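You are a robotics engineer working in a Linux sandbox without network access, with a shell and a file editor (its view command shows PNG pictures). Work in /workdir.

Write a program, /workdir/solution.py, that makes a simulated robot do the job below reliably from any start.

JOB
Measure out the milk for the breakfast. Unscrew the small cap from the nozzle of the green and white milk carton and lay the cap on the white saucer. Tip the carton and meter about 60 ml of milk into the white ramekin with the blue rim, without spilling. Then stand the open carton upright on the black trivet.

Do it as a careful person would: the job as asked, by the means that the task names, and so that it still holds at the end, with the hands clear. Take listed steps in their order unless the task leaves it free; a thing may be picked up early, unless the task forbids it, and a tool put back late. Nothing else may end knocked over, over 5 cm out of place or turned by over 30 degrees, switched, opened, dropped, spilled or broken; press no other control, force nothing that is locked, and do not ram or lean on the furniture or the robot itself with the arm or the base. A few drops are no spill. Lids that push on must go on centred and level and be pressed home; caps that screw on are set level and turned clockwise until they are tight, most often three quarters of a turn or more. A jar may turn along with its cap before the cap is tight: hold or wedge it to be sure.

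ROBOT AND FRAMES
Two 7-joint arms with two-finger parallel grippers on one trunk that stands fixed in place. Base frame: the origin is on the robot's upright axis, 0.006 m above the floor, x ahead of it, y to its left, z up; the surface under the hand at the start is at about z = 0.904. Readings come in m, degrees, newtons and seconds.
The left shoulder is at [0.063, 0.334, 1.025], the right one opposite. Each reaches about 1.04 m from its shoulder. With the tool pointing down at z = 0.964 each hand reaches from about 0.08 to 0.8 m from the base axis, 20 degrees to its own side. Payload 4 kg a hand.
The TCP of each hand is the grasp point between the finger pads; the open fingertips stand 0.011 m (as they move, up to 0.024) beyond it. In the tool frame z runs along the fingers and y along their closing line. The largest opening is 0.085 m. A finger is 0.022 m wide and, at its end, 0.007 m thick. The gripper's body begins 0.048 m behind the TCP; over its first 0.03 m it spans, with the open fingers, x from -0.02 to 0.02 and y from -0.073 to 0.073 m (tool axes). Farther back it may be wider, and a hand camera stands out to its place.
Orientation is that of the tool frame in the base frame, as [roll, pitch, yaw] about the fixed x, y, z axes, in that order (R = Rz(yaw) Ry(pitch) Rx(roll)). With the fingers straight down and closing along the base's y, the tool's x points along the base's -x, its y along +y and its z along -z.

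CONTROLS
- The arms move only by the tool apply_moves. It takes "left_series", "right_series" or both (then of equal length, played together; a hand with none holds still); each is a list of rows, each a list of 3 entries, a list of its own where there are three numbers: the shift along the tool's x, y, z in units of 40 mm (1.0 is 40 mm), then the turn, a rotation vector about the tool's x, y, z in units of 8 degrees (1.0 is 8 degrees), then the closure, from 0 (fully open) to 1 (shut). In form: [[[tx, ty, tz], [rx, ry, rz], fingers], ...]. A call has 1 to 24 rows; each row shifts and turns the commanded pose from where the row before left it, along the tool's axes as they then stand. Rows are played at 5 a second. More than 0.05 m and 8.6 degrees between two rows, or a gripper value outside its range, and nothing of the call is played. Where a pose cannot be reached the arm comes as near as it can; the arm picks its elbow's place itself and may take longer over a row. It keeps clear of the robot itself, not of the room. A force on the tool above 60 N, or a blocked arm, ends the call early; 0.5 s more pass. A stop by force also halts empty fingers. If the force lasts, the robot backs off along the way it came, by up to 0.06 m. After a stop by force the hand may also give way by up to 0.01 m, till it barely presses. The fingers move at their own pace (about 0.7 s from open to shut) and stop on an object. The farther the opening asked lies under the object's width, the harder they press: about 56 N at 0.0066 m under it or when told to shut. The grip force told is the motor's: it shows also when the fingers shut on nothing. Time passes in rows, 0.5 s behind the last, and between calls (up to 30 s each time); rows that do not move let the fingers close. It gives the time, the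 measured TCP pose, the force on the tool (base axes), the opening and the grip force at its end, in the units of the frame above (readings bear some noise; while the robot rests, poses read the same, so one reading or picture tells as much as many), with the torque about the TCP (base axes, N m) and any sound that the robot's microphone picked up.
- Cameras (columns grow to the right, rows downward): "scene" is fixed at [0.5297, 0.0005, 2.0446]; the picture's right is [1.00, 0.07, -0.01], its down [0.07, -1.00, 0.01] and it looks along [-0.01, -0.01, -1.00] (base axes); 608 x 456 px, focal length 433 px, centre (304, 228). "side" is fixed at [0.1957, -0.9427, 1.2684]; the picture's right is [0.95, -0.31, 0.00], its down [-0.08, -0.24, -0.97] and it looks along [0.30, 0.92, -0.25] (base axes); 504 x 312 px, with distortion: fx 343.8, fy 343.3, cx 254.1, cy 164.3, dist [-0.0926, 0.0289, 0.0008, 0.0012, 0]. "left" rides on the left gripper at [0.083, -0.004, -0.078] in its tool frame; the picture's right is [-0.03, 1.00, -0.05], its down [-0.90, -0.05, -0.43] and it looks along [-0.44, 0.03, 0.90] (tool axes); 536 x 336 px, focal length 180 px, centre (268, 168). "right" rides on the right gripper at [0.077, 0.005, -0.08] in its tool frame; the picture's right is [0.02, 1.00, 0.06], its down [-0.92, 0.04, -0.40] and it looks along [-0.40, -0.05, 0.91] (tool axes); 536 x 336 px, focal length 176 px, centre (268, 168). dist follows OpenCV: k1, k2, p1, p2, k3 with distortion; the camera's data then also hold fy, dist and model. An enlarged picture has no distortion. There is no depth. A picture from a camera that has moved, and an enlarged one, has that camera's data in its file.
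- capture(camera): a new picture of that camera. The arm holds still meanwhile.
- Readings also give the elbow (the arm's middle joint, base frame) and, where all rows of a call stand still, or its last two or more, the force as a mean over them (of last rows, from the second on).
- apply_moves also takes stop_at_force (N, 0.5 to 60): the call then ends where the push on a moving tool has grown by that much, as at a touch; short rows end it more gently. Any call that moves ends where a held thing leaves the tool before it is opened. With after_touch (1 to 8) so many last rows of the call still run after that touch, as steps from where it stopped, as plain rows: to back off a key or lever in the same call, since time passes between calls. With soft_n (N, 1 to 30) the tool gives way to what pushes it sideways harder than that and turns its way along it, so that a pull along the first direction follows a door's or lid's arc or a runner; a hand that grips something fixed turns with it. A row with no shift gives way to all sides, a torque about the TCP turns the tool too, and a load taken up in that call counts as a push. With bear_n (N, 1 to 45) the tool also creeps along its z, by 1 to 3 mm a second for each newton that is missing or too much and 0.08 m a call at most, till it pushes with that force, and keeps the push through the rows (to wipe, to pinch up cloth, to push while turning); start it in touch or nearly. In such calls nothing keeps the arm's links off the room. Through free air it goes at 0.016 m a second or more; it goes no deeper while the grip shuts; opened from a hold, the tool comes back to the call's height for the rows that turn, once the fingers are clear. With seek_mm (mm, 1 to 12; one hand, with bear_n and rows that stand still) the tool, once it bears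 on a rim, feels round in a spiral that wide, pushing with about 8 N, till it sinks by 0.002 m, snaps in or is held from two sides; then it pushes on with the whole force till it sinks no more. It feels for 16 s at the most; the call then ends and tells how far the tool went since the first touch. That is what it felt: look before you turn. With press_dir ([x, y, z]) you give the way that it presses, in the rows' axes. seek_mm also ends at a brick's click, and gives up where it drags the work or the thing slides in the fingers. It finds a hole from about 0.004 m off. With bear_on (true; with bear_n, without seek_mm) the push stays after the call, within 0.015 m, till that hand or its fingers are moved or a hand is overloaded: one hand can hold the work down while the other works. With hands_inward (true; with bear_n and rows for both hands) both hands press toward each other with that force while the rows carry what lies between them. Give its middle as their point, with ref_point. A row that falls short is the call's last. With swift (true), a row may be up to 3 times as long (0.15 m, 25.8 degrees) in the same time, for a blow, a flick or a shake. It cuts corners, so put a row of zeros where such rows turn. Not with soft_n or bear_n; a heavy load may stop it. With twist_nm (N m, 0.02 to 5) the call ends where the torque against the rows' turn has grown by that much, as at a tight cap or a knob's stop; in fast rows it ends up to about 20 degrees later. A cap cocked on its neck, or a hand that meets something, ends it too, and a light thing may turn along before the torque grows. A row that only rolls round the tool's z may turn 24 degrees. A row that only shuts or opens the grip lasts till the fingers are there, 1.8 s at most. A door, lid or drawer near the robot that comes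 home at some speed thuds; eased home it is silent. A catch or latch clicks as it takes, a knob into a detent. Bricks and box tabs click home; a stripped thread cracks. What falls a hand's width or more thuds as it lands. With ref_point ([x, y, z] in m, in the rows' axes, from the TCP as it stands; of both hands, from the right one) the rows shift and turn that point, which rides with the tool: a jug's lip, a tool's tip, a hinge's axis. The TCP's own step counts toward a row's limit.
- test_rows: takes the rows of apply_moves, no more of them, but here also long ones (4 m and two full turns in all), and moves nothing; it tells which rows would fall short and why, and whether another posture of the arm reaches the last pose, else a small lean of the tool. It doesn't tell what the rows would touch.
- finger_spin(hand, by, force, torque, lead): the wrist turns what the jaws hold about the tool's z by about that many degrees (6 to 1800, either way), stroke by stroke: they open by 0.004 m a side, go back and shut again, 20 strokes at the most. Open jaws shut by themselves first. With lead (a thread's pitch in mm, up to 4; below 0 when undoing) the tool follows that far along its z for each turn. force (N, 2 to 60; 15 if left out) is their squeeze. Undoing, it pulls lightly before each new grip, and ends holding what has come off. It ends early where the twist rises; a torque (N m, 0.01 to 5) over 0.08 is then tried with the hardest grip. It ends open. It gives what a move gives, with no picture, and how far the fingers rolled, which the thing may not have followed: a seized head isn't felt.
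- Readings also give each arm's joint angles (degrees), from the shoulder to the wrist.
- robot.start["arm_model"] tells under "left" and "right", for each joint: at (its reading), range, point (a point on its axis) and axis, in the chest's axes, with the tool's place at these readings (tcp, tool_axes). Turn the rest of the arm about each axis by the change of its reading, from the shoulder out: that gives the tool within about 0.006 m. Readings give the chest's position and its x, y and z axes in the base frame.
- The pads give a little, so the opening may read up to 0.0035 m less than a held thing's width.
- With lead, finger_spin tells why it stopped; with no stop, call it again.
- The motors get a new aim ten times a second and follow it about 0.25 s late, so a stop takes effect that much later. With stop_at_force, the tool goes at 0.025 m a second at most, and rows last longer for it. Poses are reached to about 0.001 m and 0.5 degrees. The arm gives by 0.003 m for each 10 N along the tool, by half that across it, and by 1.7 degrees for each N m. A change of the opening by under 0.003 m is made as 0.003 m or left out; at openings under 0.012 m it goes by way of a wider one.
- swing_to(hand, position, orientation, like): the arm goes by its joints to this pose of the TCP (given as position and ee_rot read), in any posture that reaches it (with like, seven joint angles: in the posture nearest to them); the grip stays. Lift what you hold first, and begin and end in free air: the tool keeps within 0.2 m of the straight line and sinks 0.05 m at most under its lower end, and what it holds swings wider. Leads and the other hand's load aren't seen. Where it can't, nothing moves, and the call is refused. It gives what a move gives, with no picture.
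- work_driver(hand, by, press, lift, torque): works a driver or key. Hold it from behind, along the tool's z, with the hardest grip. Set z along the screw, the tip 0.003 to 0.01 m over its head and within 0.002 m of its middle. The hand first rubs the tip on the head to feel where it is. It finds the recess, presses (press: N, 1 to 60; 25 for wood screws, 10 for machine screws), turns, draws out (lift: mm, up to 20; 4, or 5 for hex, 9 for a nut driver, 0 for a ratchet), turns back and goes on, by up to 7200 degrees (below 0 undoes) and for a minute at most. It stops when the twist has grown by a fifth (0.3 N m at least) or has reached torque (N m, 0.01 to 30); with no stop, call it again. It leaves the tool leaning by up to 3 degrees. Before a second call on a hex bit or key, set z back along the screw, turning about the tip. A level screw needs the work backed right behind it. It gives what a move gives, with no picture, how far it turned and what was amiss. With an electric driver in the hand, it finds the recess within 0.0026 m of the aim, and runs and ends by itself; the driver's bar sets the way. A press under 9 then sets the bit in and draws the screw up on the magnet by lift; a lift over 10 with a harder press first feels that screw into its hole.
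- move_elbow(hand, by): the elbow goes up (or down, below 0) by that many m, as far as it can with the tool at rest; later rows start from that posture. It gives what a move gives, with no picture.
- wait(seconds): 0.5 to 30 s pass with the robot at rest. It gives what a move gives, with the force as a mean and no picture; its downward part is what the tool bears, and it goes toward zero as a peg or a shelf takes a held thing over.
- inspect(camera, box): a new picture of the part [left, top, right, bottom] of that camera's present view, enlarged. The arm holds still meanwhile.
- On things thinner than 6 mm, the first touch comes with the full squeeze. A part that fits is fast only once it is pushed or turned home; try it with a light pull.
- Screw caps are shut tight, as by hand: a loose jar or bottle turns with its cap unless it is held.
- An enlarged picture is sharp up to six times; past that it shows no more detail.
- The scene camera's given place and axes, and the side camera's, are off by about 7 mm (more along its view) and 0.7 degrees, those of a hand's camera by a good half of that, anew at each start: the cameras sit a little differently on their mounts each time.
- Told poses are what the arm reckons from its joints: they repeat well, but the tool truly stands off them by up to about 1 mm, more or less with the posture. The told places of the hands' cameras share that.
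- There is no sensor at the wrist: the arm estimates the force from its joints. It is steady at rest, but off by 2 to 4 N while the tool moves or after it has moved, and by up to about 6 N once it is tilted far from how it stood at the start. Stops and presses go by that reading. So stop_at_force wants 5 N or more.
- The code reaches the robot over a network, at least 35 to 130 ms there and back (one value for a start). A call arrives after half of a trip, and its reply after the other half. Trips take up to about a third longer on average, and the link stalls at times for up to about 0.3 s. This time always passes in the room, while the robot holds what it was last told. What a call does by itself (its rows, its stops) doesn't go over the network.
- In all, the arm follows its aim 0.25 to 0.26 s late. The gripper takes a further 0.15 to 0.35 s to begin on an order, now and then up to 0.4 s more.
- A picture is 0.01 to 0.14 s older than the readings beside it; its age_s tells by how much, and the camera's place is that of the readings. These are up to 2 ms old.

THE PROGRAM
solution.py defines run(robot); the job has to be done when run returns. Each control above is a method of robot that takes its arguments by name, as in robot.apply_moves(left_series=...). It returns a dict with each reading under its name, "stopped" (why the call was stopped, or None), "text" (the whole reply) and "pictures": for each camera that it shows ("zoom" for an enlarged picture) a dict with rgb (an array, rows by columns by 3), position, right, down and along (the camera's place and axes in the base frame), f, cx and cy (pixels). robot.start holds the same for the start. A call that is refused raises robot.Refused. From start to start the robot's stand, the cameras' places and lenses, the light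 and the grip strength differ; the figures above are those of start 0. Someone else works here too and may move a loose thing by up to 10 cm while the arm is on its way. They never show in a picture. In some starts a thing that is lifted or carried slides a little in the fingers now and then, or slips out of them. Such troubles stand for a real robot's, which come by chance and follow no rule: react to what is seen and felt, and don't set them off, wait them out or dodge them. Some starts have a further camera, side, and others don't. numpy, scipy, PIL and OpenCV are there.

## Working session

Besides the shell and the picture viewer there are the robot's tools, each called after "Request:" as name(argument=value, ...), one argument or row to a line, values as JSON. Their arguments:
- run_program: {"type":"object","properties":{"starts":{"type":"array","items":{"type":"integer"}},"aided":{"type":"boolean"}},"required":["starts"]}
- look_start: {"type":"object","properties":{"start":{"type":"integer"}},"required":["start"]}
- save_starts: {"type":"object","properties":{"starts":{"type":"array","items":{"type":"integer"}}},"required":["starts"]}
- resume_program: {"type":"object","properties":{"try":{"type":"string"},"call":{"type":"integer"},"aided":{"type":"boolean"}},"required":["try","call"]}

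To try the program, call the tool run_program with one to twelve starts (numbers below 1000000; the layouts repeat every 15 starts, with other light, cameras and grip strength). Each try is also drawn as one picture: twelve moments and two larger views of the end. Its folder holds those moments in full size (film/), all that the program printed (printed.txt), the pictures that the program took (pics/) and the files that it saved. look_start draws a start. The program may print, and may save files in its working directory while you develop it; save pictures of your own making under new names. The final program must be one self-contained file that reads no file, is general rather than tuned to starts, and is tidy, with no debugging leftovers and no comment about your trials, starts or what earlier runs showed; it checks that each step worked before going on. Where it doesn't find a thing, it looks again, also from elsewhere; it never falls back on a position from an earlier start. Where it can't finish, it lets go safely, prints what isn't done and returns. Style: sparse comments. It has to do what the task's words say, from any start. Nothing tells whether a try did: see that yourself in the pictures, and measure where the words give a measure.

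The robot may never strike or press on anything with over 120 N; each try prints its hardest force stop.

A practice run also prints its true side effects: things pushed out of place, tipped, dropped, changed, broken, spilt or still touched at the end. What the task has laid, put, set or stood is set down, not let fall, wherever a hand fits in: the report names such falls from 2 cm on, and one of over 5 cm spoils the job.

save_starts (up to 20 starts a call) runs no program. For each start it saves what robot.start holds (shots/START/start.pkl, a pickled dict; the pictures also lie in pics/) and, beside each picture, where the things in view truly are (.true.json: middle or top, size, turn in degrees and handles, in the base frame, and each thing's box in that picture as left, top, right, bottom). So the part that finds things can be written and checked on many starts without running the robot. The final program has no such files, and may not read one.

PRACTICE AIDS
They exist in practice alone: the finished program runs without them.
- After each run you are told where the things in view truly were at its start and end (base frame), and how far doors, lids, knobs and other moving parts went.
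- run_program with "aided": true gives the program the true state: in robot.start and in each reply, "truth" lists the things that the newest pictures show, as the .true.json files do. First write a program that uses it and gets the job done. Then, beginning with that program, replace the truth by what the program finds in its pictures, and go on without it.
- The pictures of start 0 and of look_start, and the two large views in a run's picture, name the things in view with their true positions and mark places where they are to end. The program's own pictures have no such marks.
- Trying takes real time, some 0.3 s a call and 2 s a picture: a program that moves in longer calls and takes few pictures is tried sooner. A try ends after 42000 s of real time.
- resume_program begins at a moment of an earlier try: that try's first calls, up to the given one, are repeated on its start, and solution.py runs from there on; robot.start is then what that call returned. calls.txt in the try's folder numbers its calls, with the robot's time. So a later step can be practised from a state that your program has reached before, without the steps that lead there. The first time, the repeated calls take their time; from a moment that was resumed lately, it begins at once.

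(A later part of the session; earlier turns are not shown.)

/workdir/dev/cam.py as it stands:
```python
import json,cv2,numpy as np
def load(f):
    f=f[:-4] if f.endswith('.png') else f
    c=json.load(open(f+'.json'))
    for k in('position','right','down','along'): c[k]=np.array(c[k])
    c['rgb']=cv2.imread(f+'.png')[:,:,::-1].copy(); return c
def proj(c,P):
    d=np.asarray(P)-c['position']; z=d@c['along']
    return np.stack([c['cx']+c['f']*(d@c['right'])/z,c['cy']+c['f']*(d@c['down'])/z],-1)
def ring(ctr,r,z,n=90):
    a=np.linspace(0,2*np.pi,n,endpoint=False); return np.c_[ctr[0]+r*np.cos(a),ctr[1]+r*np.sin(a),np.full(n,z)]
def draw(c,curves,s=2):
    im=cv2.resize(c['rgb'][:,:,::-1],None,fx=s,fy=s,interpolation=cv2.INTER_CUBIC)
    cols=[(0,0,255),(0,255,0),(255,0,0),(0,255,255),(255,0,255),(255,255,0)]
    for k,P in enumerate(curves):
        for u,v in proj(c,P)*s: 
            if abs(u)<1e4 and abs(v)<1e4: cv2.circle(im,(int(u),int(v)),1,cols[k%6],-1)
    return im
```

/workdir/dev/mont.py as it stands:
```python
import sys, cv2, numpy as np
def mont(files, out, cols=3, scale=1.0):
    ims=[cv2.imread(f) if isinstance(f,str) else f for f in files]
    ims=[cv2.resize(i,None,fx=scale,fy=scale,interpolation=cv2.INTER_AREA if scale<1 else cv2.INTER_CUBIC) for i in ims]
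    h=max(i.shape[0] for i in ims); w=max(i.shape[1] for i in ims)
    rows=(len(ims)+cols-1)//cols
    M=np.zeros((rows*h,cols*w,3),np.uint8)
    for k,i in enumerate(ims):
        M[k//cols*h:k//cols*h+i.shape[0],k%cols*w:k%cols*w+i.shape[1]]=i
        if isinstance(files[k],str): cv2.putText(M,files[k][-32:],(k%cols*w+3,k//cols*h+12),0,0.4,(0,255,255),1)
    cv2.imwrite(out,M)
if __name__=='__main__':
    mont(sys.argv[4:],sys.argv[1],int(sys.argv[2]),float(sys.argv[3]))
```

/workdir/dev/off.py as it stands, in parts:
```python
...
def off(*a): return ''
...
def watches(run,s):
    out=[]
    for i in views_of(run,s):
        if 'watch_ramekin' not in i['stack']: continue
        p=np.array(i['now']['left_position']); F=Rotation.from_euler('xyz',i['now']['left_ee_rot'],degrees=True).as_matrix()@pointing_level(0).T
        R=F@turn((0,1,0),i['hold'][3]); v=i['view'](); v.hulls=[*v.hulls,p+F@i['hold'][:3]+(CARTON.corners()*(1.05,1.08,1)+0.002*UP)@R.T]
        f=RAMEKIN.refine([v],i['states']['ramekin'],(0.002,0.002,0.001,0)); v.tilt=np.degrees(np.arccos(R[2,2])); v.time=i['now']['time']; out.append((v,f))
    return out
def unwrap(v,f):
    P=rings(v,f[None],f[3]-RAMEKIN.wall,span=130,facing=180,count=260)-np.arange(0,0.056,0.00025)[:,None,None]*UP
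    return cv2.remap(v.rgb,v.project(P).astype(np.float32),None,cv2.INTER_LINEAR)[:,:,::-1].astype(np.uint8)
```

Request:
run_program(
  starts=[25,30,31,32,33,34,35,36,38,39],
)

```text
start 25: the program ran to its end; ended at 220 s after 177 calls; force stops 0; side effects: none; picture: runs/017_start25/film.png
truly, at the start (base frame, m): shelf stable milk carton middle [0.535, -0.288, 0.996], turned -7.0 degrees; blue-rimmed ramekin middle [0.665, 0.064, 0.933], turned 12.0 degrees; trivet middle [0.431, -0.456, 0.911], turned -6.0 degrees; lid middle [0.535, -0.288, 1.088], turned -7.0 degrees; sifter lid middle [0.367, 0.078, 0.952], turned 33.0 degrees; breakfast bowl middle [0.396, -0.095, 0.936], turned -7.0 degrees; cinnamon shaker middle [0.367, 0.078, 0.926], turned 33.0 degrees; quarter-cup measure middle [0.527, -0.038, 0.914], turned 137.0 degrees; spoon middle [0.427, -0.229, 0.91], turned 26.0 degrees; half-cup measure middle [0.538, 0.085, 0.919], turned -150.0 degrees; dish soap pump middle [0.69, -0.359, 1.061], slid to -0.0 (shut 0.0, open 0.013); eggshell middle [0.495, 0.16, 0.916], turned -49.0 degrees; small plastic cup middle [0.598, 0.0, 0.921], turned 28.0 degrees; dish soap middle [0.697, -0.366, 0.971], turned -46.0 degrees; eggshell middle [0.561, 0.236, 0.923], turned -8.0 degrees
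truly, at the end (base frame, m): shelf stable milk carton middle [0.431, -0.456, 1.013], turned -50.0 degrees; blue-rimmed ramekin middle [0.665, 0.064, 0.933], turned 12.0 degrees; trivet middle [0.431, -0.456, 0.911], turned -6.0 degrees; spoon middle [0.427, -0.229, 0.91], turned 26.0 degrees; dish soap pump middle [0.69, -0.359, 1.061], slid to -0.0 (shut 0.0, open 0.013); breakfast bowl middle [0.396, -0.095, 0.936], turned -7.0 degrees; kitchen scale middle [0.323, -0.834, 0.911], turned -56.0 degrees; dish soap middle [0.697, -0.366, 0.971], turned -46.0 degrees; apple middle [0.584, -0.725, 0.937], turned 26.0 degrees; quarter-cup measure middle [0.527, -0.038, 0.914], turned 137.0 degrees
truly, parts that move: dish soap pump slides from 0 (shut) to 13 (open) mm: -0 at the start, -0 to -0 on the way, -0 at the end; cane syrup bottle flip lid turns from 0 (shut) to 150 (open) degrees: -0 at the start, -0 to -0 on the way, -0 at the end; kitchen scale tare button slides from 0 (shut) to 2 (open) mm: -0 at the start, -0 to -0 on the way, -0 at the end
Done, with about 58 ml of milk in the ramekin.
real 1581 s, 105 pictures

start 30: the program ran to its end; ended at 282 s after 242 calls; force stops 0; side effects: none; picture: runs/017_start30/film.png
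truly, at the start (base frame, m): shelf stable milk carton middle [0.583, -0.146, 0.998], turned 4.0 degrees; blue-rimmed ramekin middle [0.658, 0.253, 0.935], turned 33.0 degrees; trivet middle [0.517, -0.341, 0.912], turned -15.0 degrees; sifter lid middle [0.394, 0.217, 0.953], turned 18.0 degrees; lid middle [0.583, -0.146, 1.09], turned 4.0 degrees; breakfast bowl middle [0.41, 0.016, 0.937], turned 4.0 degrees; cinnamon shaker middle [0.394, 0.217, 0.927], turned 18.0 degrees; quarter-cup measure middle [0.527, 0.098, 0.915], turned 148.0 degrees; half-cup measure middle [0.514, 0.221, 0.92], turned -139.0 degrees; spoon middle [0.432, -0.107, 0.912], turned 25.0 degrees; eggshell middle [0.468, 0.294, 0.917], turned 7.0 degrees; small plastic cup middle [0.607, 0.154, 0.922], turned 43.0 degrees; glass measuring jug middle [0.349, 0.41, 0.951], turned 18.0 degrees; eggshell middle [0.526, 0.368, 0.926], turned -31.0 degrees
truly, at the end (base frame, m): shelf stable milk carton middle [0.516, -0.342, 1.014], turned -50.0 degrees; blue-rimmed ramekin middle [0.658, 0.253, 0.935], turned 33.0 degrees; trivet middle [0.517, -0.341, 0.912], turned -15.0 degrees; spoon middle [0.432, -0.107, 0.912], turned 25.0 degrees; breakfast bowl middle [0.41, 0.016, 0.937], turned 4.0 degrees; kitchen scale middle [0.519, -0.775, 0.913], turned -84.0 degrees; bag of trail mix middle [0.775, -0.417, 0.999], turned 33.0 degrees; quarter-cup measure middle [0.527, 0.098, 0.915], turned 148.0 degrees
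truly, parts that move: kitchen scale tare button slides from 0 (shut) to 2 (open) mm: -0 at the start, -0 to -0 on the way, -0 at the end
Done, with about 58 ml of milk in the ramekin.
real 1681 s, 131 pictures

start 31: the program ran to its end; ended at 230 s after 173 calls; force stops 0; side effects: none; picture: runs/017_start31/film.png
truly, at the start (base frame, m): shelf stable milk carton middle [0.509, -0.207, 0.999], turned -5.0 degrees; blue-rimmed ramekin middle [0.631, 0.162, 0.936], turned 3.0 degrees; trivet middle [0.717, -0.096, 0.913], turned -23.0 degrees; sifter lid middle [0.372, 0.162, 0.955], turned 49.0 degrees; cinnamon shaker middle [0.372, 0.162, 0.928], turned 49.0 degrees; breakfast bowl middle [0.364, -0.02, 0.939], turned -5.0 degrees; half-cup measure middle [0.499, 0.166, 0.921], turned -148.0 degrees; small plastic cup middle [0.531, 0.084, 0.923], turned -5.0 degrees; glass measuring jug middle [0.36, 0.318, 0.952], turned 38.0 degrees; quarter-cup measure middle [0.493, 0.042, 0.917], turned 139.0 degrees; lid middle [0.509, -0.207, 1.091], turned -5.0 degrees; eggshell middle [0.533, 0.277, 0.918], turned 39.0 degrees; kitchen scale middle [0.326, -0.849, 0.914], turned -71.0 degrees; eggshell middle [0.517, 0.317, 0.926], turned -6.0 degrees; spoon middle [0.389, -0.182, 0.913], turned 52.0 degrees; saucer middle [0.429, -0.361, 0.915], turned -3.0 degrees
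truly, at the end (base frame, m): shelf stable milk carton middle [0.715, -0.095, 1.016], turned -41.0 degrees; blue-rimmed ramekin middle [0.631, 0.162, 0.936], turned 3.0 degrees; trivet middle [0.717, -0.096, 0.913], turned -23.0 degrees; quarter-cup measure middle [0.493, 0.042, 0.917], turned 139.0 degrees; small plastic cup middle [0.531, 0.084, 0.923], turned -5.0 degrees; half-cup measure middle [0.499, 0.166, 0.921], turned -148.0 degrees; breakfast bowl middle [0.364, -0.02, 0.939], turned -5.0 degrees; spoon middle [0.389, -0.182, 0.913], turned 52.0 degrees; sifter lid middle [0.372, 0.162, 0.955], turned 49.0 degrees; kitchen scale middle [0.326, -0.849, 0.914], turned -71.0 degrees; lid middle [0.429, -0.362, 0.917], turned -40.0 degrees; eggshell middle [0.533, 0.277, 0.918], turned 39.0 degrees; cinnamon shaker middle [0.372, 0.162, 0.928], turned 49.0 degrees; saucer middle [0.429, -0.361, 0.915], turned -3.0 degrees; apple middle [0.602, -0.654, 0.937], turned 69.0 degrees; kitchen scale tare button middle [0.262, -0.929, 0.924], slid to -0.0 (shut 0.0, open 0.002)
truly, parts that move: kitchen scale tare button slides from 0 (shut) to 2 (open) mm: -0 at the start, -0 to -0 on the way, -0 at the end
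Done, with about 60 ml of milk in the ramekin.
real 1707 s, 101 pictures

start 32: the program ran to its end; ended at 229 s after 183 calls; force stops 0; side effects: none; picture: runs/017_start32/film.png
truly, at the start (base frame, m): shelf stable milk carton middle [0.528, -0.227, 1.004], turned -5.0 degrees; blue-rimmed ramekin middle [0.658, 0.186, 0.941], turned 10.0 degrees; trivet middle [0.469, -0.4, 0.919], turned 5.0 degrees; sifter lid middle [0.342, 0.127, 0.96], turned 29.0 degrees; lid middle [0.528, -0.227, 1.096], turned -5.0 degrees; breakfast bowl middle [0.381, -0.041, 0.944], turned -5.0 degrees; cinnamon shaker middle [0.342, 0.127, 0.933], turned 29.0 degrees; quarter-cup measure middle [0.51, 0.022, 0.922], turned 140.0 degrees; half-cup measure middle [0.515, 0.145, 0.926], turned -148.0 degrees; small plastic cup middle [0.566, 0.067, 0.928], turned -17.0 degrees; spoon middle [0.385, -0.174, 0.918], turned 23.0 degrees; eggshell middle [0.498, 0.236, 0.923], turned -35.0 degrees; eggshell middle [0.532, 0.297, 0.931], turned -6.0 degrees; glass measuring jug middle [0.355, 0.363, 0.957], turned 61.0 degrees
truly, at the end (base frame, m): shelf stable milk carton middle [0.471, -0.402, 1.022], turned -48.0 degrees; blue-rimmed ramekin middle [0.658, 0.186, 0.941], turned 10.0 degrees; trivet middle [0.47, -0.4, 0.919], turned 5.0 degrees; spoon middle [0.385, -0.174, 0.918], turned 23.0 degrees; breakfast bowl middle [0.381, -0.041, 0.944], turned -5.0 degrees; kitchen scale middle [0.341, -0.87, 0.919], turned -78.0 degrees; quarter-cup measure middle [0.51, 0.022, 0.922], turned 140.0 degrees; apple middle [0.624, -0.649, 0.941], turned 42.0 degrees; lid middle [0.736, -0.159, 0.922], turned 155.0 degrees; saucer middle [0.736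, -0.157, 0.92], turned 0.0 degrees
Done, with about 60 ml of milk in the ramekin.
real 1781 s, 107 pictures

start 33: the program ran to its end; ended at 200 s after 166 calls; force stops 0; side effects: none; picture: runs/017_start33/film.png
truly, at the start (base frame, m): shelf stable milk carton middle [0.535, -0.157, 1.009], turned 0.0 degrees; blue-rimmed ramekin middle [0.621, 0.264, 0.946], turned 7.0 degrees; trivet middle [0.732, -0.022, 0.925], turned 8.0 degrees; lid middle [0.535, -0.157, 1.101], turned 0.0 degrees; sifter lid middle [0.33, 0.146, 0.965], turned -45.0 degrees; cinnamon shaker middle [0.33, 0.146, 0.938], turned -45.0 degrees; breakfast bowl middle [0.375, 0.018, 0.949], turned 0.0 degrees; quarter-cup measure middle [0.498, 0.09, 0.926], turned 144.0 degrees; spoon middle [0.419, -0.094, 0.923], turned 18.0 degrees; half-cup measure middle [0.494, 0.214, 0.931], turned -144.0 degrees; saucer middle [0.481, -0.311, 0.925], turned 14.0 degrees; small plastic cup middle [0.573, 0.155, 0.933], turned 38.0 degrees; eggshell middle [0.468, 0.316, 0.928], turned 2.0 degrees; dish soap pump middle [0.527, 0.434, 1.073], slid to -0.0 (shut 0.0, open 0.013); eggshell middle [0.499, 0.366, 0.937], turned -2.0 degrees; glass measuring jug middle [0.356, 0.452, 0.962], turned -15.0 degrees
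truly, at the end (base frame, m): shelf stable milk carton middle [0.729, -0.022, 1.028], turned -36.0 degrees; blue-rimmed ramekin middle [0.621, 0.264, 0.946], turned 7.0 degrees; trivet middle [0.732, -0.022, 0.925], turned 8.0 degrees; small plastic cup middle [0.573, 0.155, 0.933], turned 38.0 degrees; quarter-cup measure middle [0.498, 0.09, 0.926], turned 144.0 degrees; half-cup measure middle [0.494, 0.214, 0.931], turned -144.0 degrees; spoon middle [0.419, -0.094, 0.923], turned 18.0 degrees; breakfast bowl middle [0.375, 0.018, 0.949], turned 0.0 degrees; kitchen scale middle [0.413, -0.797, 0.924], turned -75.0 degrees; sifter lid middle [0.33, 0.146, 0.965], turned -45.0 degrees; eggshell middle [0.468, 0.316, 0.928], turned 2.0 degrees; cinnamon shaker middle [0.33, 0.146, 0.938], turned -45.0 degrees; dish soap pump middle [0.527, 0.434, 1.073], slid to -0.0 (shut 0.0, open 0.013); eggshell middle [0.499, 0.366, 0.937], turned -2.0 degrees
truly, parts that move: dish soap pump slides from 0 (shut) to 13 (open) mm: -0 at the start, -0 to -0 on the way, -0 at the end
Done, with about 60 ml of milk in the ramekin.
real 1679 s, 94 pictures

start 34: the program ran to its end; ended at 212 s after 180 calls; force stops 0; side effects: none; picture: runs/017_start34/film.png
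truly, at the start (base frame, m): shelf stable milk carton middle [0.557, -0.172, 1.007], turned 5.0 degrees; blue-rimmed ramekin middle [0.624, 0.229, 0.944], turned 39.0 degrees; trivet middle [0.493, -0.362, 0.921], turned 13.0 degrees; lid middle [0.557, -0.172, 1.099], turned 5.0 degrees; sifter lid middle [0.348, 0.207, 0.963], turned 37.0 degrees; breakfast bowl middle [0.38, -0.013, 0.946], turned 5.0 degrees; cinnamon shaker middle [0.348, 0.207, 0.936], turned 37.0 degrees; quarter-cup measure middle [0.496, 0.071, 0.924], turned 150.0 degrees; spoon middle [0.416, -0.159, 0.921], turned 45.0 degrees; half-cup measure middle [0.48, 0.193, 0.929], turned -138.0 degrees; glass measuring jug middle [0.348, 0.333, 0.96], turned 9.0 degrees; small plastic cup middle [0.587, 0.139, 0.931], turned -37.0 degrees; eggshell middle [0.489, 0.31, 0.926], turned 12.0 degrees; eggshell middle [0.471, 0.345, 0.935], turned 5.0 degrees
truly, at the end (base frame, m): shelf stable milk carton middle [0.492, -0.36, 1.024], turned -51.0 degrees; blue-rimmed ramekin middle [0.624, 0.229, 0.944], turned 39.0 degrees; trivet middle [0.493, -0.362, 0.921], turned 13.0 degrees; spoon middle [0.416, -0.159, 0.921], turned 45.0 degrees; breakfast bowl middle [0.38, -0.013, 0.946], turned 5.0 degrees; quarter-cup measure middle [0.496, 0.071, 0.924], turned 150.0 degrees; kitchen scale middle [0.504, -0.835, 0.922], turned -83.0 degrees; pantry cupboard drawer middle [0.532, -0.084, 0.78], slid to 0.0 (shut 0.0, open 0.445)
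truly, parts that move: pantry cupboard drawer slides from 0 (shut) to 445 (open) mm: 0 at the start, 0 to 0 on the way, 0 at the end; cane syrup bottle flip lid turns from 0 (shut) to 150 (open) degrees: -0 at the start, -0 to -0 on the way, -0 at the end; kitchen scale tare button slides from 0 (shut) to 2 (open) mm: -0 at the start, -0 to -0 on the way, -0 at the end
Done, with about 59 ml of milk in the ramekin.
real 1527 s, 105 pictures

start 35: the program ran to its end; ended at 248 s after 175 calls; force stops 0; side effects: none; picture: runs/017_start35/film.png
truly, at the start (base frame, m): shelf stable milk carton middle [0.569, -0.214, 1.002], turned -1.0 degrees; blue-rimmed ramekin middle [0.667, 0.188, 0.94], turned 29.0 degrees; trivet middle [0.753, -0.11, 0.917], turned -12.0 degrees; lid middle [0.569, -0.214, 1.094], turned -1.0 degrees; breakfast bowl middle [0.412, -0.036, 0.942], turned -1.0 degrees; sifter lid middle [0.373, 0.218, 0.958], turned 35.0 degrees; spoon middle [0.41, -0.205, 0.917], turned 44.0 degrees; cinnamon shaker middle [0.373, 0.218, 0.932], turned 35.0 degrees; quarter-cup measure middle [0.537, 0.034, 0.92], turned 143.0 degrees; half-cup measure middle [0.536, 0.157, 0.925], turned -145.0 degrees; eggshell middle [0.468, 0.258, 0.921], turned 18.0 degrees; small plastic cup middle [0.607, 0.078, 0.927], turned -13.0 degrees; saucer middle [0.493, -0.407, 0.918], turned -3.0 degrees; glass measuring jug middle [0.379, 0.362, 0.956], turned 44.0 degrees; eggshell middle [0.545, 0.309, 0.931], turned -3.0 degrees
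truly, at the end (base frame, m): shelf stable milk carton middle [0.752, -0.111, 1.02], turned -41.0 degrees; blue-rimmed ramekin middle [0.667, 0.188, 0.94], turned 29.0 degrees; trivet middle [0.753, -0.11, 0.917], turned -12.0 degrees; small plastic cup middle [0.607, 0.078, 0.927], turned -13.0 degrees; quarter-cup measure middle [0.537, 0.034, 0.92], turned 143.0 degrees; cane syrup bottle flip lid middle [0.583, -0.594, 1.072], turned to -0.0 degrees (shut 0.0, open 150.0); half-cup measure middle [0.536, 0.157, 0.925], turned -145.0 degrees; breakfast bowl middle [0.412, -0.036, 0.942], turned -1.0 degrees; cane syrup bottle middle [0.582, -0.594, 0.988], turned 130.0 degrees; dish soap pump middle [0.795, 0.306, 1.067], slid to -0.0 (shut 0.0, open 0.013); spoon middle [0.41, -0.205, 0.917], turned 44.0 degrees; lid middle [0.492, -0.408, 0.92], turned 143.0 degrees; saucer middle [0.493, -0.407, 0.918], turned -3.0 degrees; bag of trail mix middle [0.872, -0.338, 1.003], turned 84.0 degrees; dish soap middle [0.788, 0.313, 0.977], turned 136.0 degrees; kitchen scale middle [0.421, -0.885, 0.917], turned -59.0 degrees
truly, parts that move: cane syrup bottle flip lid turns from 0 (shut) to 150 (open) degrees: -0 at the start, -0 to -0 on the way, -0 at the end; dish soap pump slides from 0 (shut) to 13 (open) mm: -0 at the start, -0 to -0 on the way, -0 at the end
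Done, with about 58 ml of milk in the ramekin.
real 1627 s, 104 pictures

start 36: the program ran to its end; ended at 205 s after 167 calls; force stops 0; side effects: none; picture: runs/017_start36/film.png
truly, at the start (base frame, m): shelf stable milk carton middle [0.535, -0.166, 1.002], turned 5.0 degrees; blue-rimmed ramekin middle [0.586, 0.25, 0.94], turned 42.0 degrees; trivet middle [0.716, -0.057, 0.917], turned 23.0 degrees; lid middle [0.535, -0.166, 1.094], turned 5.0 degrees; sifter lid middle [0.33, 0.226, 0.958], turned -18.0 degrees; cinnamon shaker middle [0.33, 0.226, 0.932], turned -18.0 degrees; breakfast bowl middle [0.36, -0.007, 0.942], turned 5.0 degrees; half-cup measure middle [0.462, 0.199, 0.925], turned -139.0 degrees; quarter-cup measure middle [0.477, 0.076, 0.92], turned 149.0 degrees; small plastic cup middle [0.542, 0.149, 0.927], turned -37.0 degrees; eggshell middle [0.37, 0.308, 0.922], turned -38.0 degrees; spoon middle [0.388, -0.136, 0.917], turned 23.0 degrees; glass measuring jug middle [0.284, 0.401, 0.956], turned -16.0 degrees; saucer middle [0.481, -0.327, 0.918], turned 10.0 degrees; eggshell middle [0.503, 0.353, 0.93], turned 3.0 degrees; dish soap pump middle [0.658, -0.414, 1.067], slid to -0.0 (shut 0.0, open 0.013)
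truly, at the end (base frame, m): shelf stable milk carton middle [0.708, -0.053, 1.02], turned -38.0 degrees; blue-rimmed ramekin middle [0.586, 0.25, 0.94], turned 42.0 degrees; trivet middle [0.716, -0.057, 0.917], turned 23.0 degrees; quarter-cup measure middle [0.477, 0.076, 0.92], turned 149.0 degrees; small plastic cup middle [0.542, 0.149, 0.927], turned -37.0 degrees; half-cup measure middle [0.462, 0.199, 0.925], turned -139.0 degrees; breakfast bowl middle [0.36, -0.007, 0.942], turned 5.0 degrees; spoon middle [0.388, -0.136, 0.917], turned 23.0 degrees; cane syrup bottle flip lid middle [0.887, -0.242, 1.071], turned to -0.0 degrees (shut 0.0, open 150.0); kitchen scale middle [0.448, -0.842, 0.917], turned -65.0 degrees; cane syrup bottle middle [0.887, -0.243, 0.988], turned -179.0 degrees; sifter lid middle [0.33, 0.226, 0.958], turned -18.0 degrees; eggshell middle [0.503, 0.353, 0.93], turned 3.0 degrees; cinnamon shaker middle [0.33, 0.226, 0.932], turned -18.0 degrees; lid middle [0.48, -0.327, 0.92], turned -30.0 degrees; dish soap pump middle [0.658, -0.414, 1.067], slid to -0.0 (shut 0.0, open 0.013)
truly, parts that move: dish soap pump slides from 0 (shut) to 13 (open) mm: -0 at the start, -0 to -0 on the way, -0 at the end; cane syrup bottle flip lid turns from 0 (shut) to 150 (open) degrees: -0 at the start, -0 to -0 on the way, -0 at the end
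Done, with about 58 ml of milk in the ramekin.
real 1636 s, 94 pictures

start 38: the program ran to its end; ended at 265 s after 231 calls; force stops 0; side effects: none; picture: runs/017_start38/film.png
truly, at the start (base frame, m): shelf stable milk carton middle [0.551, -0.199, 1.005], turned 1.0 degrees; blue-rimmed ramekin middle [0.649, 0.179, 0.942], turned 10.0 degrees; trivet middle [0.492, -0.362, 0.92], turned -17.0 degrees; sifter lid middle [0.375, 0.128, 0.961], turned -17.0 degrees; lid middle [0.551, -0.199, 1.097], turned 1.0 degrees; cinnamon shaker middle [0.375, 0.128, 0.934], turned -17.0 degrees; breakfast bowl middle [0.387, -0.028, 0.945], turned 1.0 degrees; quarter-cup measure middle [0.509, 0.047, 0.923], turned 145.0 degrees; half-cup measure middle [0.502, 0.171, 0.927], turned -142.0 degrees; small plastic cup middle [0.568, 0.088, 0.929], turned -17.0 degrees; spoon middle [0.426, -0.139, 0.919], turned 22.0 degrees; eggshell middle [0.446, 0.271, 0.924], turned 24.0 degrees; eggshell middle [0.49, 0.331, 0.932], turned -29.0 degrees; glass measuring jug middle [0.389, 0.393, 0.958], turned -36.0 degrees; canister lid middle [0.562, 0.423, 1.046], turned -41.0 degrees
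truly, at the end (base frame, m): shelf stable milk carton middle [0.492, -0.362, 1.023], turned -50.0 degrees; blue-rimmed ramekin middle [0.649, 0.179, 0.942], turned 10.0 degrees; trivet middle [0.492, -0.362, 0.92], turned -17.0 degrees; spoon middle [0.426, -0.139, 0.919], turned 22.0 degrees; breakfast bowl middle [0.387, -0.028, 0.945], turned 1.0 degrees; kitchen scale tare button middle [0.317, -0.887, 0.93], slid to -0.0 (shut 0.0, open 0.002); kitchen scale middle [0.417, -0.866, 0.92], turned -111.0 degrees; quarter-cup measure middle [0.509, 0.047, 0.923], turned 145.0 degrees; lid middle [0.734, -0.102, 0.923], turned 164.0 degrees; saucer middle [0.735, -0.102, 0.921], turned 17.0 degrees
truly, parts that move: cane syrup bottle flip lid turns from 0 (shut) to 150 (open) degrees: -0 at the start, -0 to -0 on the way, -0 at the end; kitchen scale tare button slides from 0 (shut) to 2 (open) mm: -0 at the start, -0 to -0 on the way, -0 at the end
Done, with about 70 ml of milk in the ramekin.
real 1896 s, 130 pictures

start 39: the program ran to its end; ended at 221 s after 182 calls; force stops 0; side effects: none; picture: runs/017_start39/film.png
truly, at the start (base frame, m): shelf stable milk carton middle [0.579, -0.14, 1.001], turned 2.0 degrees; blue-rimmed ramekin middle [0.657, 0.276, 0.938], turned 7.0 degrees; trivet middle [0.762, -0.014, 0.917], turned -8.0 degrees; lid middle [0.579, -0.14, 1.093], turned 2.0 degrees; sifter lid middle [0.389, 0.275, 0.957], turned -26.0 degrees; spoon middle [0.431, -0.142, 0.915], turned -35.0 degrees; cinnamon shaker middle [0.389, 0.275, 0.93], turned -26.0 degrees; breakfast bowl middle [0.411, 0.027, 0.941], turned 2.0 degrees; half-cup measure middle [0.521, 0.228, 0.923], turned -141.0 degrees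; saucer middle [0.506, -0.31, 0.917], turned 12.0 degrees; quarter-cup measure middle [0.531, 0.105, 0.919], turned 147.0 degrees; eggshell middle [0.482, 0.33, 0.92], turned -1.0 degrees; small plastic cup middle [0.583, 0.152, 0.925], turned -15.0 degrees; glass measuring jug middle [0.375, 0.429, 0.954], turned -15.0 degrees; eggshell middle [0.52, 0.38, 0.928], turned 1.0 degrees
truly, at the end (base frame, m): shelf stable milk carton middle [0.765, -0.014, 1.02], turned -36.0 degrees; blue-rimmed ramekin middle [0.657, 0.276, 0.938], turned 7.0 degrees; trivet middle [0.762, -0.014, 0.917], turned -8.0 degrees; quarter-cup measure middle [0.531, 0.105, 0.919], turned 147.0 degrees; small plastic cup middle [0.583, 0.152, 0.925], turned -15.0 degrees; kitchen scale tare button middle [0.367, -0.752, 0.926], slid to -0.0 (shut 0.0, open 0.002); half-cup measure middle [0.521, 0.228, 0.924], turned -141.0 degrees; breakfast bowl middle [0.411, 0.027, 0.941], turned 2.0 degrees; dish soap pump middle [1.014, -0.059, 1.066], slid to -0.0 (shut 0.0, open 0.013); kitchen scale middle [0.467, -0.731, 0.916], turned -111.0 degrees; spoon middle [0.431, -0.142, 0.915], turned -35.0 degrees; cane syrup bottle flip lid middle [0.964, -0.209, 1.074], turned to -0.0 degrees (shut 0.0, open 150.0); dish soap middle [1.007, -0.066, 0.976], turned -136.0 degrees; eggshell middle [0.482, 0.33, 0.92], turned -1.0 degrees; sifter lid middle [0.389, 0.275, 0.957], turned -26.0 degrees; cane syrup bottle middle [0.964, -0.209, 0.988], turned 34.0 degrees
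truly, parts that move: kitchen scale tare button slides from 0 (shut) to 2 (open) mm: -0 at the start, -0 to -0 on the way, -0 at the end; cane syrup bottle flip lid turns from 0 (shut) to 150 (open) degrees: -0 at the start, -0 to -0 on the way, -0 at the end; dish soap pump slides from 0 (shut) to 13 (open) mm: -0 at the start, -0 to -0 on the way, -0 at the end
Done, with about 62 ml of milk in the ramekin.
real 1698 s, 102 pictures
```

```bash
cd /workdir && grep -nE '^(splashes|gauge|sip|SLIPPED|hold)' runs/017_start38/log.txt | cut -c1-170; for s in 25 30 31 32 33 34 35 36 39; do echo "== $s $(grep -c SLIPPED runs/017_start$s/log.txt) $(grep -E '^(gauge|sip)' runs/017_start$s/log.txt | awk '{ if ($1=="gauge") printf "%s(%s) ", $2, $10; else printf "+%s ", $2}')"; done
```

```text
34:hold [ 0.0183 -0.0007  0.0627  0.254 ] q 0.71 
37:hold [ 0.0182 -0.0006  0.0627  0.254 ] q 0.71 
40:hold [ 0.018  -0.0006  0.0627  0.2462] q 0.70 
68:hold [ 0.0183 -0.0008  0.0629  0.1374] q 0.66 
71:hold [ 0.0184 -0.0005  0.0629  0.2773] q 0.73 
74:hold [ 0.018  -0.0007  0.0631  0.254 ] q 0.75 
77:hold [ 0.0189 -0.0007  0.0631  0.1944] q 0.70 
81:hold [ 0.0165 -0.0002  0.0528 -2.719 ] q 0.81 
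88:splashes 0.001 749.811349930794
89:hold [ 0.0166 -0.0003  0.0526 -2.776 ] q 0.79 
93:splashes 0.001 726.1777699353183
94:hold [ 0.0169 -0.0003  0.0525 -2.754 ] q 0.78 
98:splashes 0.000 699.261851436507
99:hold [ 0.0168 -0.0004  0.0523 -2.754 ] q 0.77 
103:splashes 0.000 667.7341629135079
104:hold [ 0.0169 -0.0006  0.0525 -2.786 ] q 0.77 
108:splashes 0.000 631.547986158158
109:hold [ 0.0168 -0.0004  0.0527 -2.776 ] q 0.76 
113:splashes 0.000 591.4371703356367
114:hold [ 0.0171 -0.0002  0.0528 -2.8589] q 0.76 
118:splashes 0.000 548.5730133777968
119:hold [ 0.0153 -0.0007  0.0521 -5.1556] q 0.76 
123:splashes 0.000 504.33670833678207
124:hold [ 0.0156  0.0002  0.0524 -5.5533] q 0.73 
128:splashes 0.000 460.27619095730466
129:hold [ 0.0153 -0.0005  0.0524 -5.7176] q 0.72 
133:splashes 0.000 416.3780462955287
134:hold [ 0.0156 -0.0004  0.0521 -5.422 ] q 0.74 
138:splashes 0.000 372.23116525186106
139:hold [ 0.0159 -0.0008  0.0522 -5.53  ] q 0.75 
143:splashes 0.000 327.97037272189914
144:hold [ 0.0157 -0.0007  0.0523 -5.5222] q 0.75 
148:splashes 0.000 284.291544355197
149:hold [ 0.0156 -0.0005  0.0521 -5.6   ] q 0.74 
153:splashes 0.000 240.2596675188982
154:hold [ 0.0156 -0.0006  0.052  -5.4134] q 0.74 
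158:splashes 0.109 197.25381245278197
160:hold [ 0.0162 -0.0006  0.0522 -5.3926] q 0.74 
163:gauge 5.1 line 51.0 clarity 0.11 next 0.03 remainder 241
164:sip 18.3 [92.1 92.9 93.8 94.7 94.8 94.8 94.9 94.9 95.  95.  95.1 95.2 95.2 95.3 95.3 94.  92.7 91.4 90. ]
167:hold [ 0.0158 -0.0005  0.0523 -5.4056] q 0.75 
170:gauge 19.3 line 48.0 clarity 0.15 next 0.09 remainder 219
171:sip 18.0 [91.4 92.8 94.2 95.6 95.7 95.7 95.8 95.8 95.9 96.  96.  96.1 96.1 96.2 96.2 94.9 93.6 92.2 90.9]
174:hold [  0.0132  -0.0003   0.0528 -11.3472] q 0.77 
177:SLIPPED
179:hold [  0.0123  -0.0004   0.0533 -10.5377] q 0.72 
182:hold [  0.0124  -0.0004   0.0531 -10.5377] q 0.74 
185:hold [  0.0124  -0.0003   0.0538 -10.5166] q 0.80 
188:hold [  0.0135  -0.0002   0.051  -10.0494] q 0.81 
191:hold [ 0.0137 -0.0004  0.0518 -9.961 ] q 0.76 
194:hold [  0.0142  -0.0006   0.0509 -10.815 ] q 0.81 
216:hold [ 0.0177 -0.0004  0.0629 -0.0778] q 0.68 
221:hold [ 0.0181 -0.0003  0.0628 -0.184 ] q 0.65 
224:hold [ 0.0179 -0.0004  0.0628  0.    ] q 0.73 
227:hold [ 0.0175 -0.0005  0.0632 -0.1166] q 0.74 
230:hold [ 0.0182 -0.0002  0.0597  0.36  ] q 0.72 
234:hold [ 0.0183 -0.0006  0.0578  0.07  ] q 0.80 
238:hold [ 0.0186 -0.0004  0.0572  0.184 ] q 0.76 
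241:gauge 27.5 line 46.3 clarity 0.25 next 0.08 remainder 195
242:sip 18.2 [93.4 94.4 95.5 96.5 96.6 96.7 96.8 96.8 96.9 96.9 97.  97.1 97.1 97.2 97.3 95.9 94.5 93.1 91.7]
245:hold [ 0.0173 -0.0005  0.0577 -2.4533] q 0.76 
248:gauge 38.1 line 44.0 clarity 0.19 next 0.16 remainder 175
249:sip 16.6 [92.7 94.3 95.9 97.4 97.6 97.6 97.7 97.8 97.9 97.9 98.  98.1 98.1 98.2 96.8 95.4 93.9 92.5]
252:hold [ 0.0178 -0.0007  0.0576 -2.4094] q 0.75 
255:gauge 69.8 line 37.3 clarity 0.26 next 0.07 remainder 160
260:hold [ 0.0171 -0.0005  0.0579 -2.3834] q 0.71 
263:hold [ 0.0192 -0.0004  0.0509 -1.635 ] q 0.75 
266:hold [ 0.0203 -0.0002  0.0472 -1.47  ] q 0.63 
269:hold [ 0.0192 -0.0004  0.0484 -1.1983] q 0.78 
272:hold [ 0.0198 -0.0004  0.0444 -1.0296] q 0.79 
275:hold [ 0.0198 -0.0005  0.0443 -1.1278] q 0.80 
280:hold [ 0.02   -0.0006  0.0447 -1.246 ] q 0.80 
== 25 0 4.2(325) +18.0 5.1(276) +17.8 33.4(266) +17.9 49.8(248) +9.4 58.1(238) 
== 30 2 4.2(281) +18.1 5.1(232) +17.9 33.4(222) +18.0 48.7(203) +9.5 58.1(194) 
== 31 0 6.3(290) +18.2 5.1(244) +17.9 31.0(231) +18.0 47.5(212) +10.9 56.9(201) +2.4 60.4(199) 
== 32 0 4.2(325) +18.1 5.1(276) +17.8 26.3(261) +18.0 42.8(243) +13.7 52.2(228) +8.1 60.4(220) 
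== 33 0 5.1(329) +18.1 5.1(280) +17.8 22.8(262) +17.9 36.9(242) +16.5 52.2(226) +8.0 60.4(218) 
== 34 0 4.2(237) +18.2 21.6(218) +18.0 34.5(197) +18.0 55.7(180) +3.9 59.3(176) 
== 35 0 4.2(325) +18.2 6.3(280) +17.8 33.4(269) +17.9 51.0(251) +8.0 58.1(242) 
== 36 0 6.3(290) +18.2 7.5(247) +17.9 32.2(234) +18.0 48.7(215) +9.5 58.1(206) 
== 39 0 4.2(237) +18.2 5.1(190) +18.0 44.0(184) +12.4 55.7(171) +3.8 61.6(168) 
```

View /workdir/runs/017_start38/film.png

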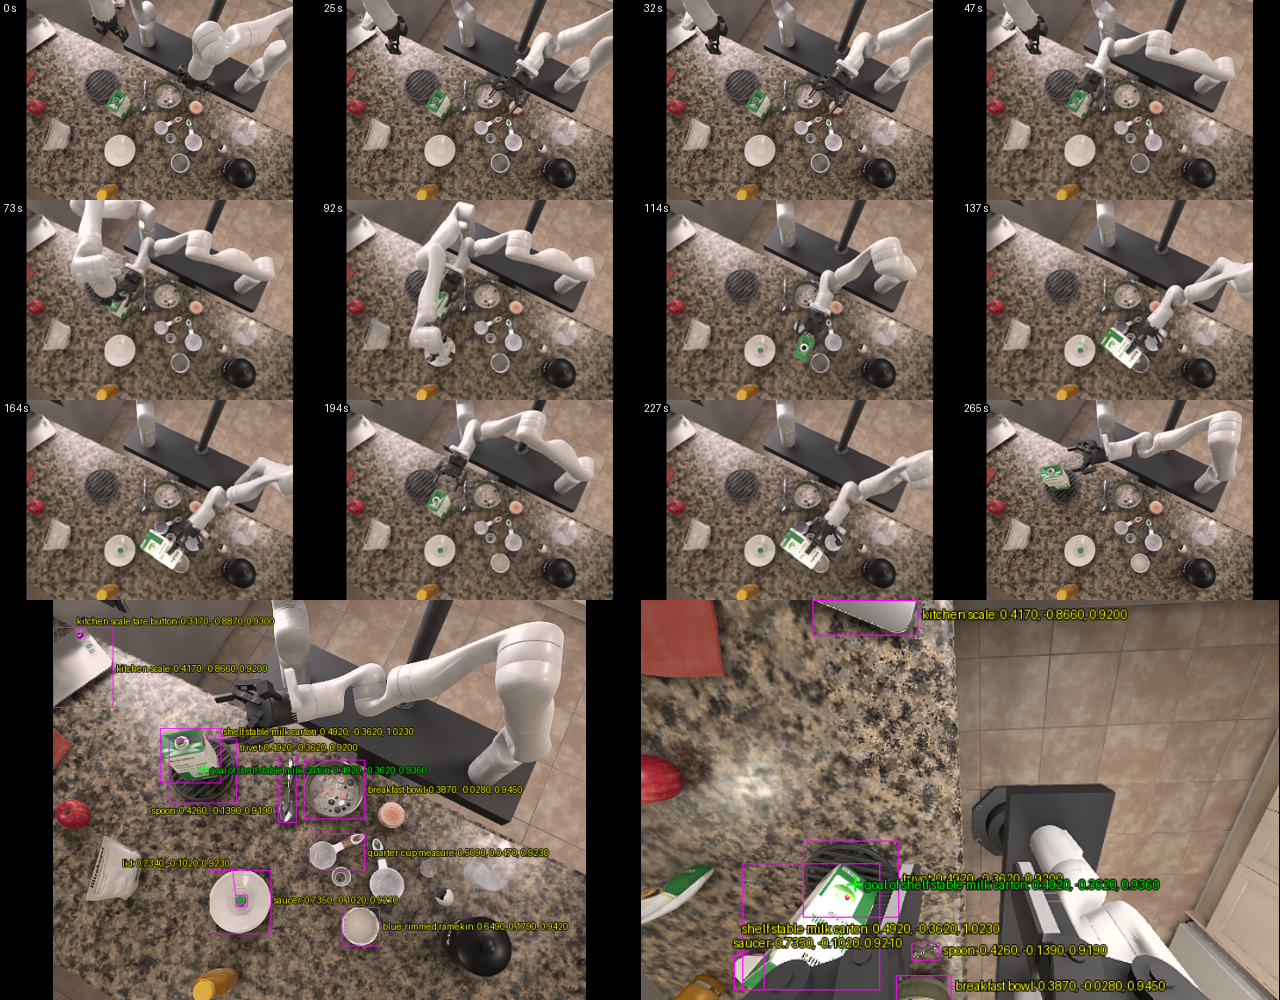

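```bash
cd /workdir && cat > dev/t23.py <<'EOF'
exec(open('/workdir/dev/off.py').read())
r,s,n=map(int,sys.argv[1:4]); W=watches(r,s)[-n:]
ims=[v.rgb[:,:,::-1].astype(np.uint8) for v,f in W]; ims=[cv2.resize(i,(390,250)) for i in ims]
us=[cv2.resize(unwrap(v,f),(390,336)) for v,f in W]
cv2.imwrite('dev/o.png',np.vstack([np.hstack(ims),np.hstack(us)]))
EOF
python3 dev/t23.py 17 38 4
```

```text
(no output)
```

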